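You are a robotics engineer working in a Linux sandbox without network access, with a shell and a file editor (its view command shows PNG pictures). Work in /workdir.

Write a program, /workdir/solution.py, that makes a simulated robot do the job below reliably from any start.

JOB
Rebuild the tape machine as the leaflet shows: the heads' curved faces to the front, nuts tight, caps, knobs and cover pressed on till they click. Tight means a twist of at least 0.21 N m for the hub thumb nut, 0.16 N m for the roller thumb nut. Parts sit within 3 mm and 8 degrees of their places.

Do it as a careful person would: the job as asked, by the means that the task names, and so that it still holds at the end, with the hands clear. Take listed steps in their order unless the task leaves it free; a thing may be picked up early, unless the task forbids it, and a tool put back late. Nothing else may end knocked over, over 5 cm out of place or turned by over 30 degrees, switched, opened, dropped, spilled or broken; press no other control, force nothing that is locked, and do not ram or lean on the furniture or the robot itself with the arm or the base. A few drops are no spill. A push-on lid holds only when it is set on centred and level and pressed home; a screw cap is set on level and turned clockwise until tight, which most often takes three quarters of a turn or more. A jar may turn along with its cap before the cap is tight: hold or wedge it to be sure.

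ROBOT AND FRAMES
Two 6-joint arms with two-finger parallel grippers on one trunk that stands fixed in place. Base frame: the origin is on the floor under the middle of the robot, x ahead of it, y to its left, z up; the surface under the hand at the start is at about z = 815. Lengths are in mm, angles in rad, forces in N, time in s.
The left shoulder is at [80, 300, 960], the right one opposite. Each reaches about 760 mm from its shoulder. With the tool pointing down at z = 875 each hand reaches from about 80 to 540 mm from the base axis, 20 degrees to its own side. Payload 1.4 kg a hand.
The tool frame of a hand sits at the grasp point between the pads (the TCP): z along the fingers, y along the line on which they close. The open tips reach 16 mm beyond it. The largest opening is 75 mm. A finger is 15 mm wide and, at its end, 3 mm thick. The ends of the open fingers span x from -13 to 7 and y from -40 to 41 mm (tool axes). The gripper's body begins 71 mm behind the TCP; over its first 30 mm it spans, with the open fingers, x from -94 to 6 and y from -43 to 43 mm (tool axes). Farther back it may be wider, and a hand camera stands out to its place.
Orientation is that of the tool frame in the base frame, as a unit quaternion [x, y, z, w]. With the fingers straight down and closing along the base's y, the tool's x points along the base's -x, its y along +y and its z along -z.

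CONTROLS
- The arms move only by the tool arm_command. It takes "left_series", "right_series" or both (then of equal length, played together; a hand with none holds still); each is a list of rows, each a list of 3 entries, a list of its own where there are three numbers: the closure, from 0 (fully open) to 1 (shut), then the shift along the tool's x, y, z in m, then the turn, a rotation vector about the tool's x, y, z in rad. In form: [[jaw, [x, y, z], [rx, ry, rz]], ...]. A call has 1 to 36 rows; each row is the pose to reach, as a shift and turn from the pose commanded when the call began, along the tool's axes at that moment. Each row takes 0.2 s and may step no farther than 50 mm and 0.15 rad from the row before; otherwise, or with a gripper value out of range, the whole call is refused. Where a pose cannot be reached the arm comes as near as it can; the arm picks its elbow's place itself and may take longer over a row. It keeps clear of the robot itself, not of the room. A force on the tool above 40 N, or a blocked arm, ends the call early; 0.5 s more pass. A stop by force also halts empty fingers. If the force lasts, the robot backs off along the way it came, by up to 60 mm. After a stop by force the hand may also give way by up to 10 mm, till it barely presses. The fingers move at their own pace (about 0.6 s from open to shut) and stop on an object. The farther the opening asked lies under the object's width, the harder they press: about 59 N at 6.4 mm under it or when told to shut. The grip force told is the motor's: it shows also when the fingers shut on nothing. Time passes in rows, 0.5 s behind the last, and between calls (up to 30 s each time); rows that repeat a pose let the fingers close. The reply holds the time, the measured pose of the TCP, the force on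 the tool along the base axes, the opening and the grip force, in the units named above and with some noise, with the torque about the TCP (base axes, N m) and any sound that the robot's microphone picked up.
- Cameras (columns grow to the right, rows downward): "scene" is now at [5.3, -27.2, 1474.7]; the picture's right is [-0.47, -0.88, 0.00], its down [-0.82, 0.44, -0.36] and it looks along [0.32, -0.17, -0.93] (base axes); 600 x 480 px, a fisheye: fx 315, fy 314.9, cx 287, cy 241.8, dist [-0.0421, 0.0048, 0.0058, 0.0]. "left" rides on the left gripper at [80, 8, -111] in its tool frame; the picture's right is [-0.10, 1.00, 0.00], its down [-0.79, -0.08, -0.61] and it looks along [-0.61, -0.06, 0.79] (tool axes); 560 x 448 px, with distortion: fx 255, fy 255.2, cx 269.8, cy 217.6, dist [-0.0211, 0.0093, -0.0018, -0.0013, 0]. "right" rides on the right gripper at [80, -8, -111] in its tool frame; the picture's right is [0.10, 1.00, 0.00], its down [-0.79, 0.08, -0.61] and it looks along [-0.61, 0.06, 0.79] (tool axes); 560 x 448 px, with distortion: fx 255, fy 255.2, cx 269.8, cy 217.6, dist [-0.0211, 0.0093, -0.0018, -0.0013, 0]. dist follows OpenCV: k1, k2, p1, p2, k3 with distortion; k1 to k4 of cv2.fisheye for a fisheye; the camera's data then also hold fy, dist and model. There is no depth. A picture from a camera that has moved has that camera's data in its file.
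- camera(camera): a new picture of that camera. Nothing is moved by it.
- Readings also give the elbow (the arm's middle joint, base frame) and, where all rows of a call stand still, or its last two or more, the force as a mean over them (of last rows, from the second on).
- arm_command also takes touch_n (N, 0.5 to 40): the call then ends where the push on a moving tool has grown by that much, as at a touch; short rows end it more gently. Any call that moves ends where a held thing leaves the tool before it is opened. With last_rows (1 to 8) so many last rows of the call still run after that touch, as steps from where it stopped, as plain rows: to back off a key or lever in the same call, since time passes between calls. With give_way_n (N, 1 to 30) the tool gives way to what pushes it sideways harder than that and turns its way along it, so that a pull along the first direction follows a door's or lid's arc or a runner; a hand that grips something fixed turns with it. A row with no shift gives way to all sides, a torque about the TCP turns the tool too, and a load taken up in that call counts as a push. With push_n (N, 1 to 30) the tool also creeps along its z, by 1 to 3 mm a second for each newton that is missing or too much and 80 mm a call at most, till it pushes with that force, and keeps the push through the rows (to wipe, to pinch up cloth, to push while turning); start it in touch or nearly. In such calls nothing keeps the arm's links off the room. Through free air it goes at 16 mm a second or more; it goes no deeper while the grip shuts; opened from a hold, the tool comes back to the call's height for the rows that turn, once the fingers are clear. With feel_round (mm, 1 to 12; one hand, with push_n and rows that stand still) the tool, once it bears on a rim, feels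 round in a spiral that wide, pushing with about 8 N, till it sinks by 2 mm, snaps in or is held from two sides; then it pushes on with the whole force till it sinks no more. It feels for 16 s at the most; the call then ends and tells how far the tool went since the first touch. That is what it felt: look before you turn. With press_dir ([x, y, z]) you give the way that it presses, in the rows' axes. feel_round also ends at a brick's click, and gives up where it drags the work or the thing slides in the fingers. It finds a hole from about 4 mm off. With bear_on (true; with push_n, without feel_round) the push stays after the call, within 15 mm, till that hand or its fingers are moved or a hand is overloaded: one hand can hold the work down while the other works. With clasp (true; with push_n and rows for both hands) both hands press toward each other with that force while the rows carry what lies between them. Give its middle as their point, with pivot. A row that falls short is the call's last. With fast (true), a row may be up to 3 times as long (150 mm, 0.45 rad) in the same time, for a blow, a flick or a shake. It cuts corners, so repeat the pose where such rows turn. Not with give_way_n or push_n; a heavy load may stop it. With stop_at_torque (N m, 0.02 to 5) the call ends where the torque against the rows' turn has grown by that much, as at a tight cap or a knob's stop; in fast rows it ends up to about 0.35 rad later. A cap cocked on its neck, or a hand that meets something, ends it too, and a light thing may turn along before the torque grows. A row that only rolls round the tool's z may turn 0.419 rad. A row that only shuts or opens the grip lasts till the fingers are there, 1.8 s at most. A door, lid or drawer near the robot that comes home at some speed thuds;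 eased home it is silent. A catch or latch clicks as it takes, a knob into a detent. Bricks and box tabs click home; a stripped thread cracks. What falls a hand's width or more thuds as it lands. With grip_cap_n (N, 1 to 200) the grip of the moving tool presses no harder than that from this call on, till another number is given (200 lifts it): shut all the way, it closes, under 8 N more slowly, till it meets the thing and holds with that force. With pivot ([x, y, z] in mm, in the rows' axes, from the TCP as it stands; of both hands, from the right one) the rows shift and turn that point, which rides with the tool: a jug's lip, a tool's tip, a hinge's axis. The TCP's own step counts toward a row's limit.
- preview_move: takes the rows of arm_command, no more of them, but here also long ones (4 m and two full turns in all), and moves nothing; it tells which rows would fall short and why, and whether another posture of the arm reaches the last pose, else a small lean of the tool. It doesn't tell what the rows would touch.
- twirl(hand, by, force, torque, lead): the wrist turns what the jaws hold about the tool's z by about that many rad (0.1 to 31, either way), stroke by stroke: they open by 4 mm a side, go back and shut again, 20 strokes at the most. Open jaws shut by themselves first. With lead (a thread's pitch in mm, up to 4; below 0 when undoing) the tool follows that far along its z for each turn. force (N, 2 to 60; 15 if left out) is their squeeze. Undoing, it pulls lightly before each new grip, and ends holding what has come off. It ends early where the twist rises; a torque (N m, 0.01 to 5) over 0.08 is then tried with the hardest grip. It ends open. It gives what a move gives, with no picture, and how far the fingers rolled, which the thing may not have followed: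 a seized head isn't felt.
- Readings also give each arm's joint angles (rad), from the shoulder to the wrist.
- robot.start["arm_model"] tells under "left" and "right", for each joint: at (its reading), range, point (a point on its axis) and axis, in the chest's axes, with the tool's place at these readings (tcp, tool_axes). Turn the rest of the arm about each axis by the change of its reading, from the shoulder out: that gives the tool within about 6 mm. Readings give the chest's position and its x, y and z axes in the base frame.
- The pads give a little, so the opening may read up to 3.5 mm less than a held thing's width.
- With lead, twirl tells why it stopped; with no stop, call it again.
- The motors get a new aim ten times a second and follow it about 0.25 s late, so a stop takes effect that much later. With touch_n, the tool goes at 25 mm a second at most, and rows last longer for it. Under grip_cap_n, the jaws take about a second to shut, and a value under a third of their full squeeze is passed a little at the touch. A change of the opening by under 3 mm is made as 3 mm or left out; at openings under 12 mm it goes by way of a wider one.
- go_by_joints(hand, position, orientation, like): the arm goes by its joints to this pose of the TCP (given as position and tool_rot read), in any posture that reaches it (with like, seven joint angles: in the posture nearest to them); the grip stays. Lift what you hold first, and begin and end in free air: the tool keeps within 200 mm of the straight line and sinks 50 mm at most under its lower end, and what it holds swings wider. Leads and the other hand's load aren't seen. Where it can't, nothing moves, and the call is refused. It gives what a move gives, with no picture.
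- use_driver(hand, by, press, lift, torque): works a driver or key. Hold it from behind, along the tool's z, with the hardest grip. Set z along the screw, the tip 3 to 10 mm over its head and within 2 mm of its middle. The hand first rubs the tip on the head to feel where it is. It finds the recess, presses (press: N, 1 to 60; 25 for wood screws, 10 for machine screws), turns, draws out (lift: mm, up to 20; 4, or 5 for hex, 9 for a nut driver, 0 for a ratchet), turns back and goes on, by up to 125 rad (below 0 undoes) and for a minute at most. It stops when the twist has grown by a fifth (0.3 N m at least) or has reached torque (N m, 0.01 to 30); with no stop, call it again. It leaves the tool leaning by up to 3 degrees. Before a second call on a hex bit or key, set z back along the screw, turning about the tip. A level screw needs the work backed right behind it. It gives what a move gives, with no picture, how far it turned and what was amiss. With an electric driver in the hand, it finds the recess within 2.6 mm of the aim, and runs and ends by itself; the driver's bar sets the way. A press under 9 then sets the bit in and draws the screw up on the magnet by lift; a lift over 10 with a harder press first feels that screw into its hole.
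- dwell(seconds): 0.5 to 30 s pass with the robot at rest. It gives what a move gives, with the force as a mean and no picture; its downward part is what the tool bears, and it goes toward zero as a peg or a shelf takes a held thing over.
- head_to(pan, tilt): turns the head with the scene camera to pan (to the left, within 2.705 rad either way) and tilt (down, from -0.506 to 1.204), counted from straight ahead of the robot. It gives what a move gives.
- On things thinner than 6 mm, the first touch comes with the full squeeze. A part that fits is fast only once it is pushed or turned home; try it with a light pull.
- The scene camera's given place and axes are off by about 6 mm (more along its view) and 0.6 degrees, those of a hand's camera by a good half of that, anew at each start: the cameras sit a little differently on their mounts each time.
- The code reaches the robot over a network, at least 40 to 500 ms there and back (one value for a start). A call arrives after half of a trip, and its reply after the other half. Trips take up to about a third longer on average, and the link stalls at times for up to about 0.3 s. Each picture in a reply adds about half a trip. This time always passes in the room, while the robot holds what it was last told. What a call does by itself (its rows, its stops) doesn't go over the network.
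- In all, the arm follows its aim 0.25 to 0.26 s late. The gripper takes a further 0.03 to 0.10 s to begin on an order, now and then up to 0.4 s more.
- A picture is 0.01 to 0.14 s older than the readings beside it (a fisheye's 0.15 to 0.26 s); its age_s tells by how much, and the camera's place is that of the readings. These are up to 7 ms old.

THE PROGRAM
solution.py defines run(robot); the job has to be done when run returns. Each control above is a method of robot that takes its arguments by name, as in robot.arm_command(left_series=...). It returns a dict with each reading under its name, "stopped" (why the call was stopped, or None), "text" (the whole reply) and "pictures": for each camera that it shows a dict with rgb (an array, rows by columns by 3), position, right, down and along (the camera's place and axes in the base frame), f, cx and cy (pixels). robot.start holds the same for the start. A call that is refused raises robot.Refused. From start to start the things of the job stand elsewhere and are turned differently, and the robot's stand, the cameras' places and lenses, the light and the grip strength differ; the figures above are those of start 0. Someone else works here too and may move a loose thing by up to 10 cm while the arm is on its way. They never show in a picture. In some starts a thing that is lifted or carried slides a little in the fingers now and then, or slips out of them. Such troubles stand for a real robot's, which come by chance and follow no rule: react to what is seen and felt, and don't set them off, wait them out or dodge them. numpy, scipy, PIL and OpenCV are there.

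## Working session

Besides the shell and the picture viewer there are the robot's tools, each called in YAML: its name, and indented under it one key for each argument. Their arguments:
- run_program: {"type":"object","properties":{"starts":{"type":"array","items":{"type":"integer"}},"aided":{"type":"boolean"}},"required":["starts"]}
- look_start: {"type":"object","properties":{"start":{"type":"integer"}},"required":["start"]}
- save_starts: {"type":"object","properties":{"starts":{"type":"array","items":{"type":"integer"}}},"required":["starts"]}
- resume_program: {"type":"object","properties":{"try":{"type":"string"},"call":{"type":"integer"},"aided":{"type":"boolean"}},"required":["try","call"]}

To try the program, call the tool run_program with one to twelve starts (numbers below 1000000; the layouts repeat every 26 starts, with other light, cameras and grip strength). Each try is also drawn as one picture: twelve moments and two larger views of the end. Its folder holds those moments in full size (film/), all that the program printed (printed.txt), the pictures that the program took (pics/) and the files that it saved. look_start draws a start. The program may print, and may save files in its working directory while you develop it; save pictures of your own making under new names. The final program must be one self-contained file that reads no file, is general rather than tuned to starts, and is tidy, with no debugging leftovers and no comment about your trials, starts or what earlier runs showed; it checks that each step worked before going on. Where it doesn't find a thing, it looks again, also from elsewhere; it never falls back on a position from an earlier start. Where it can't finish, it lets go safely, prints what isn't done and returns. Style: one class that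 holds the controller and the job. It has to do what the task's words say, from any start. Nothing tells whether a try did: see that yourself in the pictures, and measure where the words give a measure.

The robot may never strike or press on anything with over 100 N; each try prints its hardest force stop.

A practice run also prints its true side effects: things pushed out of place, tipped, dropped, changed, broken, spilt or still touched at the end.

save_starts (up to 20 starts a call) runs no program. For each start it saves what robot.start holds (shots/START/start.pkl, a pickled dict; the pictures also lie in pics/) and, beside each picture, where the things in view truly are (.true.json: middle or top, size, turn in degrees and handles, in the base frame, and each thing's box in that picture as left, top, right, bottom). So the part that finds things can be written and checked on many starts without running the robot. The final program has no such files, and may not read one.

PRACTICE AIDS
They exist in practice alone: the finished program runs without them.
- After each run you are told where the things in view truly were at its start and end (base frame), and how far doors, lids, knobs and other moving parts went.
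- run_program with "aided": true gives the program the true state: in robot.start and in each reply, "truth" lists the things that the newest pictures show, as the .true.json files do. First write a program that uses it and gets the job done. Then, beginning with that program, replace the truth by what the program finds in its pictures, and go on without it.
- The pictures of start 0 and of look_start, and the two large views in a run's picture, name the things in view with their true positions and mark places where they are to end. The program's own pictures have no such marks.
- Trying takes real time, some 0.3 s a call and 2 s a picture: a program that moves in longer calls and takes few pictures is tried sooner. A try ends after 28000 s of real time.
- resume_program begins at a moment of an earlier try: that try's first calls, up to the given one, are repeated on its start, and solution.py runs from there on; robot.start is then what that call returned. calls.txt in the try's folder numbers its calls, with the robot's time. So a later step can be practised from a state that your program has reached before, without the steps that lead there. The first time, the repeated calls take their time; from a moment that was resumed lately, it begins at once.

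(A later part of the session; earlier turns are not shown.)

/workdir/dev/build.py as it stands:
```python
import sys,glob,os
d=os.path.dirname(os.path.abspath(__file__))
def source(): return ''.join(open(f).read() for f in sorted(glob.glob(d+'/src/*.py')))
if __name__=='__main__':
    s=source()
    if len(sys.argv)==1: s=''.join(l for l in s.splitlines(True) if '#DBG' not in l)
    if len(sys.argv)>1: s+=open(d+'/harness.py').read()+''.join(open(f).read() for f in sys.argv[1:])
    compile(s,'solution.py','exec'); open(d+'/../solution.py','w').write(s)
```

```bash
cd /workdir/dev; cat src/75_rake*
```

```text
    # ------------------------------------------------------------------------------------------------- awkward parts
    # Some parts stand where no hand can grip them: far behind the deck, or in the gap before it.  They are pushed into
    # the open with the head cover, held by one end, before anything is fitted.

    def awkwardness(self, kind, places):
        """How far places on the table are from the open ground beside the deck, where a hand has room and reach."""
        behind_tabs = (places[:, 0] > DECK_HALF[0]) * np.clip((150 - np.abs(places[:, 1])) / 15, 0, 1)
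        return (np.maximum(DECK_HALF[1] + 75 - np.abs(places[:, 1]), 0) + 2 * np.maximum(self.reaches(places).min(0) - 630, 0)
                + np.maximum(220 - carried(self.deck, places)[:, 0], 0) + 6 * behind_tabs * np.maximum(146 + kind.radius - places[:, 0], 0))

    def rake_holds(self, narrow):
        """Each hand with each hold that it could have on the rake, and what a push is worth after getting that hold."""
        options = [(arm, inverse(arm.load.in_hand), 1.0) for arm in self.arms.values() if arm.load]
        holds_ = [rake_hold(pitch) for pitch in RAKE_PITCHES] + [rake_hold(-1.25, (0, 44, 27))] * narrow
        return options + [(arm, hold, 0.7 if arm.load else 0.6 if hold is holds_[0] else 0.45) for arm in self.arms.values() for hold in holds_]

    def best_push(self, part):
        """The straight push with the head cover that helps a part most, or None.

        Close by the robot's shelf there is little room: the cover is held by its corner, and may brush along the shelf.
        """
        kind, cover, best = part.kind, self.loose_parts(COVER)[0], Record(score=0.0, arm=None)
        solids = [solid for solid in self.solids(without=part) if solid not in part_solids(cover.kind, cover.pose)]
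        narrow = bool(distances(part.pose[None, :3, 3] * (1, 1, 0), [self.shelf])[0] < 15)
        solids[solids.index(self.shelf)] = np.subtract(self.shelf, (0, 0, 0, narrow * (4 + part.failures), 0, 0, 0, 0))
        stances, costs = rake_stances(kind)
        if narrow:
            stances, costs = map(np.concatenate, zip((stances, costs), rake_stances(kind, np.zeros(1), np.arange(-19, 20), -2.5)))
        lengths = np.arange(0, 301, 15.0)
        for turn in about(2, HEADINGS):
            way = turn[:, 0]
            places = part.pose[:3, 3] + np.outer(lengths, way)
            gaps = distances(places + 2 * UP, [solid for solid in solids if solid[7] > TABLE], 60) - (kind.box or [kind.radius])[0]
            free = (gaps > min(gaps[0], 6) - 1.5) & self.on_table(places, 25)
            gains = self.awkwardness(kind, places[:1]) - self.awkwardness(kind, places) - 0.2 * lengths
            gains = gains[:np.argmin(np.r_[True, free[1:], False])]
            for arm, hold, worth in self.rake_holds(narrow):
                load = carried(inverse(hold), part_hull(COVER))
                starts = pose(places[0] - way * (kind.radius + RAKE_LEAD), turn) @ stances @ hold
                alive, least = np.flatnonzero(worth * gains.max() / (1 + 0.12 * costs) > best.score), np.full(len(starts), 7.0)
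                for i, move in [(0, height * UP) for height in (0, 30, 60 + 20 * narrow)] + [(i, way * (lengths[i] + RAKE_LEAD)) for i in range(1, len(gains))]:
                    angles = angles_for(arm, pose(move) @ starts[alive])
                    angles, alive = (a[joint_room(arm, angles) > 0.02] for a in (angles, alive))
                    if len(alive):
                        near = solids + part_solids(kind, part.pose) * (i == 0)
                        least[alive] = np.minimum(least[alive], self.clearance(arm, angles, RAKE_WIDTH, near, load, 7))
                        alive = alive[least[alive] > 1]
                    if not len(alive):
                        break
                    scores = worth * (gains[i] - 8) / (1 + 0.12 * costs[alive] + 0.03 * (7 - least[alive]) ** 2)
                    if scores.max() > best.score:
                        j = alive[np.argmax(scores)]
                        best = Record(score=scores.max(), arm=arm, hold=hold, ready=worth == 1, way=way, length=min(lengths[i], 135),
                                      frame=starts[j] @ inverse(hold), gap=least[j], rise=80 if narrow else 30)
        return best if best.arm else None

    def rake_costs(self, arm, frames, solids, pitch=RAKE_PITCHES[0]):
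        """What it costs a hand to take the cover, lying at each of some poses, by the one end and by the other."""
        tools = (frames[:, None] @ pose(axes=about(2, [0, np.pi])) @ rake_hold(pitch)).reshape(-1, 4, 4)
        return self.rate(arm, tools, np.tile(35 * UP, (len(tools), 1)), RAKE_WIDTH + 14, solids).reshape(-1, 2)

    def take_rake(self, arm):
        """Make one move toward having the head cover in a hand, held by its end."""
        cover = self.loose_parts(COVER)[0]
        if cover.in_hand is not None:
            self.stow(self.holder(), raker=arm)
            return
        if cover.kind is not COVER or self.in_doubt(cover):
            self.advance(cover, pose(SEATS[COVER.name][0]))
            return
        costs = self.rake_costs(arm, cover.pose[None], self.solids(without=cover))[0]
        say('== rake',arm.hand,self.robot.t,len(self.robot.log),cover.pose[:3,3].round(),costs.min()) #DBG
        if costs.min() > 9 + 4 * cover.moves:
            self.set_aside(cover, raker=arm)
            return
        cover.pose = cover.pose @ pose(axes=about(2, np.pi * np.argmin(costs)))
        pick = Record(arm=arm, hold=rake_hold(RAKE_PITCHES[0]), out=35 * UP, width=RAKE_WIDTH, opening=RAKE_WIDTH + 14,
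                      blind=False, shift=0, square=True)
        if self.approach(cover, pick):
            self.pick_up(cover, pick)

    def push_part(self, part, push):
        """Let the rake down behind a part, push that along the table, and look where it has got to."""
        arm, cover, planned = push.arm, push.arm.load, part.pose
        self.use(arm)
        self.travel(arm, raised(push.frame @ push.hold, push.rise + 5))
        view = self.look(arm)
        self.check_hold(view)
        self.observe(view)
        start = pose((part.pose - planned)[:3, 3]) @ push.frame @ inverse(cover.in_hand)
        if part not in self.parts or np.linalg.norm((start - push.frame @ push.hold)[:3, 3]) > 4 + push.gap:
            return
        self.settle(arm, raised(start, push.rise), 1.5)
        self.shift(arm, start, 10)
        if self.distance_to(arm, start) > 4:
            self.shift(arm, start, 10)
        say('  lowered',(start-self.tool(arm))[:3,3],arm.force) #DBG
        lowered = self.distance_to(arm, start) < 7
        for length in np.linspace(0, push.length + RAKE_LEAD, 2 + int(push.length / 40)) if lowered else ():
            self.shift(arm, pose(push.way * length) @ start, 10)
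            part.pose = pose(push.way * max((self.tool(arm) - start)[:3, 3] @ push.way - RAKE_LEAD, 0)) @ planned
            say('  pushed',length,(pose(push.way*length)@start-self.tool(arm))[:3,3],arm.force) #DBG
            if self.distance_to(arm, pose(push.way * length) @ start) > 10:
                break
        self.move_straight(arm, pose(12 * UP - 5 * lowered * push.way) @ self.relaxed(arm), 10, wait=False)
        part.sharpness = 0.0
        view = self.look_at(part, arm)
        self.measure_held(view, cover)
        self.observe(view)
        say('  now',part in self.parts,part.kind.name,part.pose[:2,3].round(),self.check(part)) #DBG
        if not lowered:
            raise Trouble(f"the head cover did not come down behind the {part.kind.name}")
        if np.linalg.norm((part.pose - planned)[:3, 3]) > 25:
            part.failures = 0

    def set_aside(self, part, **options):
        """Move a part to a waiting place."""
        picks = self.picks(part.kind, part.pose, self.solids(without=part))
        plan = self.relay_move(part, picks, pose(SEATS[part.kind.name][0]), **options)
        say('== aside',part.kind.name,self.robot.t,len(self.robot.log),part.pose[:2,3].round(),plan.pick and (plan.pick.arm.hand,round(plan.pick.cost,1),round(plan.cost,1),plan.frame[:3,3])) #DBG
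        if plan.pick is None:
            raise Trouble(f"no hand can take hold of the {part.kind.name}")
        if self.approach(part, plan.pick):
            self.pick_up(part, plan.pick)
            self.put_down(plan.pick.arm, plan.frame)

    def bring_out(self, part):
        """Make one move toward having an awkward part in the open."""
        holder = self.holder()
        if self.in_doubt(part):
            self.examine(part)
            return
        if part.sharpness < 0.6:
            view = self.look_at(part)
            if part in self.observe(view) and view.located:
                self.measure(view, part, 4.0)
            part.sharpness = max(part.sharpness, 0.6)
            return
        if not holder and part.failures < 2 and self.picks(part.kind, part.pose, self.solids(without=part), 14):
            self.set_aside(part, panel=False)
            return
        if self.wanted(COVER) and not self.loose_parts(COVER):
            self.take_stock(COVER)
        push = part.kind.upright is not COVER and self.loose_parts(COVER) and self.best_push(part)
        say('== push',part.kind.name,self.robot.t,len(self.robot.log),part.pose[:2,3].round(),push and (push.arm.hand,pitch_of(push.hold).round(2),push.ready,push.way[:2],push.length,round(push.score),push.gap.round(1),push.frame[:3,1].round(2))) #DBG
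        if push and push.ready:
            self.push_part(part, push)
        elif push and push.arm is holder:
            self.regrip(holder, -1, [pitch_of(push.hold) + QUARTER], list(carried(push.hold, PAD[None])[0]))
        elif push:
            self.take_rake(push.arm)
        else:
            part.failures += 1
            neighbours = [other for other in self.loose_parts(*KINDS.values()) if other is not part and other.in_hand is None
                          and np.linalg.norm((other.pose - part.pose)[:3, 3]) < 130
                          and self.picks(other.kind, other.pose, self.solids(without=other), 14)]
            if neighbours and part.failures > 1:
                if holder:
                    self.stow(holder, panel=False)
                self.set_aside(min(neighbours, key=lambda other: np.linalg.norm((other.pose - part.pose)[:3, 3])), panel=False)

    def clear_awkward_parts(self):
        """Bring every part that no hand could take well at its turn into the open."""
        for _ in range(60):
            parts = [part for kind in KINDS.values() for part in self.loose_parts(kind)[:self.wanted(kind)]
                     if not part.handy and part.in_hand is None and part.seat is None and part.failures < 7]
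            for part in parts:
                part.handy = bool(self.picks(part.kind, part.pose, self.solids_at_turn(part), HANDY_COST))
            part = min((part for part in parts if not part.handy), key=lambda part: part.failures, default=None)
            try:
                if part:
                    self.bring_out(part)
                elif any(len(self.loose_parts(kind)) < self.wanted(kind) for kind in KINDS.values()):
                    self.take_stock(*KINDS.values())
                else:
                    break
            except MISHAPS as trouble:
                say('  TROUBLE',self.robot.t,trouble if isinstance(trouble,Trouble) else traceback.format_exc()) #DBG
                if not part:
                    break
                part.failures += 1
                self.recover(trouble, keep=COVER)
        self.recover(None, panel=False)
```

```bash
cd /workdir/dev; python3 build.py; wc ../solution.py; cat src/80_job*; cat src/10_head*
```

```text
  2519  17806 145799 ../solution.py

    # -------------------------------------------------------------------------------------------------------- the job

    def get_ready(self):
        """Find the machine and the parts, and let each arm learn its errors from pictures of the deck."""
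        for arm in self.arms.values():
            self.follow(arm, np.linspace(arm.angles, self.parking_angles(arm), 25)[1:])
        self.find_deck()
        self.survey_with_head()
        for arm in self.arms.values():
            self.use(arm)
            foot = carried(arm.base, arm.foot[None])[0] * (1, 1, 0)
            distance, bearing = np.linalg.norm(foot), np.arctan2(-foot[1], -foot[0])
            for out, height, turn, pitch in ((480, 150, 0, 0.3), (440, 120, -0.7, 0.1), (400, 120, 0.7, -0.1)):
                place = foot * (1 - min(out, distance + (out - 480) * 0.75) / distance) + height * UP
                tools = pose(place, tool_axes(bearing + turn * arm.side, pitch + np.arange(10) * 0.06))
                self.travel(arm, tools[np.argmax(joint_room(arm, angles_for(arm, tools)) > 0.03)])
                self.observe(self.look(arm))
            if len(arm.sightings) < 2:
                raise Trouble(f"the {arm.hand} hand's camera does not see the deck")

    def choose(self, kind, seats):
        """The part and the seat to go on with.  Where one is missing, look for it first."""
        if len(self.loose_parts(kind)) < (len(seats) if kind in self.lost else 1):
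            self.take_stock(kind)

        def cost(part, seat):
            if part.seat is not None:
                return -np.inf if part.seat is seat else np.inf
            side = seat[1, 3] - np.mean([other[1, 3] for other in seats])
            return (-side * part.pose[1, 3] / 100 + 100 * part.moves - 300 * min(part.sharpness, 0.3)
                    + 150 * (self.working.side * carried(self.deck, part.pose[None, :3, 3])[0, 1] < 0))

        return min(((part, seat) for part in self.loose_parts(kind) for seat in seats), key=lambda pair: cost(*pair))

    def advance(self, part, seat):
        """Take a part one move nearer to being fitted."""
        if self.holder():
            self.stow(self.holder())
            return
        kind, off = part.kind, (part.pose - seat)[:3, 3]
        on_post = part.seat is seat and np.hypot(*off[:2]) < 1.5 and off[2] < (2.8 if kind is COVER else entry_height(seat) - 1)
        if on_post and kind.fit == "screw":
            part.seated = self.tighten(part)
            return
        if on_post and kind.fit == "click" and part.failures < 3:
            part.failures += 1
            part.seated = self.press_home(part)
            return
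        if self.in_doubt(part):
            self.examine(part)
            return
        plan = self.plan_move(part, seat)
        say('==',kind.name,kind.attitude[2,:3].round().astype(int) if kind is not kind.upright else '',self.robot.t,len(self.robot.log),part.pose[:2,3].round(),plan.direct,plan.pick and (plan.pick.arm.hand,round(plan.pick.cost,1),round(plan.cost,1),'pitch',pitch_of(plan.pick.hold).round(1),'blind'*bool(plan.pick.blind))) #DBG
        if plan.pick is None:
            part.moves += 1
            self.observe(self.look_at(part))
            if part.seat is None:
                part.handy, part.failures = False, 0
                self.clear_awkward_parts()
            raise Trouble(f"no hand could take hold of the {kind.name}")
        if not self.approach(part, plan.pick):
            say('  changed',part.kind.name,part.pose[:2,3].round()) #DBG
            return
        self.pick_up(part, plan.pick)
        arm = plan.pick.arm
        if not plan.direct:
            self.put_down(arm, plan.frame)
        elif kind is not kind.upright:
            part.kind, part.in_hand, part.suspect = kind.upright, part.in_hand @ kind.attitude, True
            self.stow(arm)
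        elif arm.opening < arm.width - 4 and not part.moves:
            self.stow(arm)
        else:
            self.set_on_post(arm, seat)
            part.failures = 0
            part.seated = self.sits_home(arm, part) and (kind.fit == "loose" or kind.fit == "click" and self.clicked)

    def free_hand(self, arm, keep, **options):
        """Stand a part that is still held in a safe place, unless it is of the kind to keep, and let go of anything else."""
        part = arm.load
        self.send(arm, arm.aim[None], may_stop=True)
        if part and arm.opening < 5:
            arm.load = None
            self.forget(part, part.pose, self.tool(arm))
        elif part and part.kind is not keep:
            for seat in pose(SEATS[part.kind.name]):
                above = (self.held_pose(arm) - seat)[:3, 3]
                if np.hypot(*above[:2]) < 15 and above[2] < entry_height(seat) + 5:
                    self.move_straight(arm, raised(self.relaxed(arm), entry_height(seat) + 20 - above[2]), 12)
            self.stow(arm, **options)
        elif not part and arm.jaw == 0 and arm.opening > 5:
            self.set_jaw(arm, arm.opening + 9, wait=False)
            self.move_straight(arm, raised(self.aimed(arm), 25), 15)

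    def recover(self, trouble, keep=None, **options):
        """Get ready to go on after a mishap."""
        if trouble:
            print(f"Trying again: {trouble}.")
        for arm in self.arms.values():
            for _ in range(3):
                with suppress(*MISHAPS):
                    self.free_hand(arm, keep, **options)
                    break

    def fit_all(self, kind, seats):
        """Fit the parts of one kind, trying again after each mishap."""
        for _ in range(20 * len(seats)):
            part, seat = self.choose(kind, seats)
            try:
                self.advance(part, seat)
            except MISHAPS as trouble:
                say('  TROUBLE',self.robot.t,trouble if isinstance(trouble,Trouble) else traceback.format_exc()) #DBG
                if part.in_hand is not None:
                    part.suspect = True
                    self.lost.add(kind)
                self.recover(trouble)
            if part.seated:
                seats = [other for other in seats if other is not seat]
            if not seats:
                return
        raise Trouble(f"a {kind.name} could not be fitted")

    def do_step(self, name, places, height):
        """One step of the leaflet.  Before the cover is given up as a rake, all that is left is looked over once more."""
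        if KINDS[name] is COVER:
            self.survey_with_head()
            self.clear_awkward_parts()
        self.fit_all(KINDS[name], [pose((*place, height)) for place in places])

    def run(self):
        steps = list(LEAFLET_STEPS)
        try:
            self.get_ready()
            self.clear_awkward_parts()
            while steps:
                self.do_step(*steps[0])
                steps.pop(0)
            print("The tape machine is rebuilt.")
        except MISHAPS as trouble:
            print(f"Stopped: {trouble}.  Not done: {', '.join(name for name, _, _ in steps)}.")
            self.recover(None)
        for arm in self.arms.values():
            with suppress(*MISHAPS):
                self.park(arm)


def run(robot):
    TapeMachineJob(robot).run()
"""Rebuild the tape machine as its leaflet shows.

Everything is worked out in the deck's frame: origin in the middle of the top panel, x to the back, y to the left,
z up, lengths in mm.  The cameras find their own poses from the deck's edges; those poses calibrate the arms, and the
same pictures tell where a part stands or how it sits in the fingers.
"""
from contextlib import suppress

import cv2
import numpy as np
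from scipy.ndimage import gaussian_filter, gaussian_filter1d
from scipy.spatial import cKDTree
from scipy.spatial.transform import Rotation


class Record:
    """A bundle of named values."""

    def __init__(self, **values):
        vars(self).update(values)


HANDS = ("left", "right")
UP = np.array([0.0, 0.0, 1.0])

# The machine.
PANEL_HEIGHT = 815.0
TABLE = -75.0
DECK_HALF = np.array([125.0, 200.0])
DECK_CORNERS = np.array([(x, y, 0.0) for x in (-125, 0, 125) for y in (-200, 0, 200)])
SPINDLES, GUIDES, SHAFTS = ((55, 115), (55, -115)), ((-45, 155), (-45, -155)), ((-98, 125), (-98, 70))
CAPSTAN, PINCH_POST = (-28, -88), (-66, -94)
POSTS = [  # places, radius, height
    (SPINDLES, 4, 52), (GUIDES, 4, 30), (SHAFTS, 3, 15), ([CAPSTAN], 4, 26), ([PINCH_POST], 4, 32),
    ([(-40, y) for y in (-40, -28, -6, 6, 28, 40)], 2.5, 13)]


def new_kind(**values):
    kind = Record(attitude=np.eye(4), waist=values["height"], **values)
    kind.upright = kind
    return kind


def round_kind(name, paints, fit, bore, *outline, grip=None, floor=0.0, torque=0.0, pitch=0.0):
    """A turned part.  Its outline runs from foot to top, as (radius, height, 1 where a crease shows)."""
    radius, height = np.max(outline, 0)[:2]
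    top = (bore, height - 3, 0) if outline[-1][0] == bore else (0, height, 0)
    return new_kind(name=name, paints=paints, fit=fit, bore=bore, profile=np.array([(bore, 3, 0), (bore, 0, 1), *outline, top], float),
                    box=None, radius=float(radius), height=float(height), grip=grip or 2.0 * radius, floor=floor, torque=torque, pitch=pitch)


def box_kind(name, paints, fit, deep, wide, height):
    return new_kind(name=name, paints=paints, fit=fit, box=(deep, wide), radius=np.hypot(deep, wide), height=height, floor=0.0)


# Its parts, with the paints of top and side.  A head has its curved face toward its own -x.
KINDS = {kind.name: kind for kind in (
    box_kind("erase head", ("red", "red"), "loose", 11.5, 12, 23),
    box_kind("record head", ("blue", "blue"), "loose", 11.5, 12, 23),
    box_kind("playback head", ("green", "green"), "loose", 11.5, 12, 23),
    box_kind("head cover", ("cream", "cream"), "click", 20.5, 53.5, 34),
    round_kind("pinch roller", ("black", "black"), "loose", 4.2,
               (16, 0, 0), (18, 2, 0), (18, 18, 0), (16, 20, 0), (9.3, 20, 1), (4.2, 20, 1)),
    round_kind("capstan sleeve", ("brass", "brass"), "loose", 4.05,
               (7.6, 0, 1), (8, 0.4, 0), (8, 23.6, 0), (7.6, 24, 0), (4.05, 24, 1)),
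    round_kind("roller thumb nut", ("brass", "brass"), "screw", 4.05,
               (8, 0, 1), (8, 4.5, 0), (12.6, 4.5, 0), (13, 4.9, 0), (13, 14.8, 0), (11.8, 16, 0), (4.05, 16, 1),
               floor=3.5, torque=0.16, pitch=1.4),
    round_kind("guide roller", ("white", "white"), "loose", 4.1,
               (14, 0, 1), (14, 4, 1), (12.35, 5.5, 0), (12.35, 14.5, 0), (14, 16, 0), (14, 20, 1), (4.1, 20, 1)),
    round_kind("roller cap", ("yellow", "yellow"), "click", 4.1, (9.7, 0, 0), (10, 0.3, 0), (10, 12.5, 0), (8.8, 14, 0)),
    round_kind("reel table", ("black", "steel"), "loose", 4.1,
               (27, 0, 1), (28, 1, 0), (28, 12.3, 0), (25.8, 12.3, 1), (25.8, 14, 0)),
    round_kind("hub adaptor", ("orange", "orange"), "loose", 4.05,
               (24, 0, 1), (24, 3.5, 1), (19, 3.5, 1), (19, 22.6, 1), (16, 26, 1), (4.05, 26, 1), grip=38.0, floor=4.0),
    round_kind("hub thumb nut", ("black", "black"), "screw", 4.1,
               (9, 0, 1), (9, 4.6, 0), (15.5, 4.6, 0), (16, 5.1, 0), (16, 14.5, 0), (14.5, 16, 0), (4.1, 16, 1),
               floor=3.5, torque=0.21, pitch=1.2),
    round_kind("level knob", ("steel", "black"), "click", 3.1, (11.5, 0, 1), (12, 0.5, 0), (12, 17.5, 0), (10.55, 20, 1)))}
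SAME_BOTH_WAYS = ("pinch roller", "capstan sleeve", "guide roller")
HEAD_HOLES, HEAD_SEAM, COVER_WALL = ((3, 6), (3, -6)), 10.0, 3.0
PAINTS = {  # brightness, redness and greenness against the table's, and the spread of each
    "black": (-0.9, 0.48, -0.04, 0.35, 0.12, 0.04), "black shade": (-1.25, 0.15, -0.03, 0.45, 0.2, 0.04),
    "blue": (0, -0.25, -0.07, 0.2, 0.15, 0.04), "blue shade": (-0.9, -0.5, -0.05, 0.3, 0.2, 0.04),
    "brass": (-0.16, 1.3, 0.12, 0.3, 0.4, 0.1), "brass shade": (-0.75, 0.8, 0.14, 0.3, 0.45, 0.1),
    "cream": (0.6, 0.57, -0.02, 0.15, 0.08, 0.03), "cream shade": (0.03, 0.57, -0.01, 0.3, 0.12, 0.03),
    "green": (-0.1, 0.33, 0.36, 0.2, 0.12, 0.12), "green shade": (-0.9, 0, 0.3, 0.3, 0.2, 0.12),
    "orange": (0.04, 1.55, 0.04, 0.2, 0.35, 0.06), "orange shade": (-0.5, 1.9, 0.03, 0.3, 0.4, 0.08),
    "red": (-0.13, 1.3, -0.41, 0.2, 0.3, 0.12), "red shade": (-0.85, 1.05, -0.48, 0.3, 0.35, 0.15),
    "steel": (0.2, 0.49, -0.04, 0.28, 0.12, 0.03), "steel shade": (-0.45, 0.15, -0.03, 0.35, 0.2, 0.03),
    "white": (0.58, 0.43, -0.05, 0.15, 0.08, 0.03), "white shade": (0.2, 0.43, -0.05, 0.3, 0.1, 0.03),
    "yellow": (0.25, 1.2, 0.23, 0.15, 0.35, 0.08), "yellow shade": (-0.15, 1.25, 0.26, 0.25, 0.4, 0.1)}
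HEAD_HUES = {"erase head": (0, 0.15, -1), "record head": (0, -0.6, 0), "playback head": (0, 0, 1)}
BARE_TABLE, ANY_PAINT = (-0.05, 0, 0, 0.2, 0.05, 0.02), (-0.2, 0.5, 0, 0.7, 0.6, 0.15)
SHADOWS = [(-0.5, 0.03, 0, 0.25, 0.06, 0.02), (-1.2, 0.23, 0, 0.25, 0.06, 0.03)]
CASE_PAINTS = [(-0.5, 0.7, -0.1, 0.45, 0.28, 0.03), (-0.8, 0.42, -0.03, 0.35, 0.14, 0.03), (0.3, 0.6, -0.03, 0.13, 0.07, 0.02)]
LEAFLET_STEPS = [  # what goes where, and at which height its foot comes to rest
    ("erase head", [(-43, 34)], 4), ("record head", [(-43, 0)], 4), ("playback head", [(-43, -34)], 4),
    ("pinch roller", [PINCH_POST], 0), ("capstan sleeve", [CAPSTAN], 0), ("roller thumb nut", [PINCH_POST], 20),
    ("head cover", [(-40, 0)], 0), ("guide roller", GUIDES, 0), ("roller cap", GUIDES, 21), ("reel table", SPINDLES, 0),
    ("hub adaptor", SPINDLES, 14), ("hub thumb nut", SPINDLES, 40), ("level knob", SHAFTS, 2)]
COUNTS = {name: len(places) for name, places, _ in LEAFLET_STEPS}
SEATS = {name: [(*place, height) for place in places] for name, places, height in LEAFLET_STEPS}
COVER = KINDS["head cover"]

# The arms.
FULL_OPENING = 75.0
SHELF = (163, 420, 778, 855)   # under the shoulders: its front, half width, foot and top in the base frame
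BODY = [[0, 0, 0, 155, 426, 0, 800, 855], [66, 300, 0, 0, 0, 49, 855, 1010], [66, -300, 0, 0, 0, 49, 855, 1010]]
BODY_GUARDS = np.array([(84, 0, -123, 23), (-50, 0, -140, 39)] + [   # balls on the hand that the robot keeps off its body
    (x, side * y, z, radius) for side in (1, -1) for x, y, z, radius in ((-3, 37, 0, 23), (-10, 25, -20, 31), (-5, 49, -54, 26), (-83, 49, -61, 25))])
CAMERA_MOUNTS = {"left": (80.2, 8.2, -110.2, -0.4958, -0.5474, 1.6025),
                 "right": (80.2, -8.2, -110.2, -0.5332, -0.4838, 1.4165)}
ARM_ERRORS = np.r_[[12.0] * 3, [0.03] * 3,               # shoulder's place and turn
                   [0.03] * 6,                           # joint zeros
                   [0.006] * 4,                          # sag under the arm's weight
                   [2.5] * 3, [0.005] * 3,               # camera on its mount
                   [0.7] * 3]                            # link lengths
HEADINGS = np.arange(-24, 24) * np.pi / 24
PITCHES = np.arange(-6, 11) / 10
STYLES = sorted((  # ways to grip: leaning sideways, off the middle, high up, with little room round the part, coming in aslant
    Record(lean=lean, shift=shift, shallow=shallow, spare=spare, slant=slant,
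           cost=12 * abs(lean) + 3.5 * abs(shift) ** 1.5 + 3 * shallow + (spare < 10) + 0.5 * slant)
    for lean in (0, 0.1, -0.1, 0.2, -0.2, 0.3, -0.3, 0.42, -0.42) for shift in (0, 0.5, -0.5, 1, -1) for shallow in (False, True)
    for spare, slant in ((14, 0), (7, 0), (7, 0.8))), key=lambda style: style.cost)
STRAIGHTEST_ELBOW = 0.25
JOINT_STIFFNESS = np.array([80.0, 80.0, 80.0, 10.0, 10.0, 10.0])   # N m per rad
DITHER = np.array([0.005, 0.009, -0.011, 0.008, 0.006, 0.006])
CLIMB_STEPS = np.array([(7 * np.cos(slope) * np.cos(way), 7 * np.cos(slope) * np.sin(way), 7 * np.sin(slope), *turn)
                        for turn in [(0, 0, 0), *np.eye(3) * 0.04, *np.eye(3) * -0.04]
                        for slope, count in ((np.pi / 2, 1), (0.9, 8), (0.05, 8)) for way in np.arange(count) * np.pi / 4])
SEARCH_SPOTS = np.stack(np.meshgrid(*[np.linspace(-8, 8, 65)] * 2, indexing="ij"), -1)
NEIGHBOURS = np.array([(x, y, 0.0) for x in (0, -1, 1) for y in (0, -1, 1)])
SIZE_DOUBT = 0.008
LEAST_GAP = 1.5
SPOOL_RADIUS = 89.0
SUNK_IN = 2.4
PECK_DEPTH = 14.0
ARC_STEP = 0.05
RELAY_COST = 6.0
HANDY_COST = 8.0
RAKE_PITCHES = (-0.62, -1.05, -1.45)   # of the fingers against the lying cover; it is picked up with the first
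RAKE_WIDTH = 2 * COVER.box[0]
RAKE_GAP, RAKE_LEAD = 4.0, 5.0         # under the rake, and between it and the part as it is let down
PAD = np.array([-2.0, 0.0, 7.0])       # the point of the tool that a held part turns about
LEAST_PITCH, MOST_PITCH = -0.65, 0.88  # of a hand that grips something on the ground
QUARTER = np.pi / 2
JOINT_PLAY = np.array([0.0012, 0.0008, 0.0008, 0.0015, 0.0015, 0.002])
```

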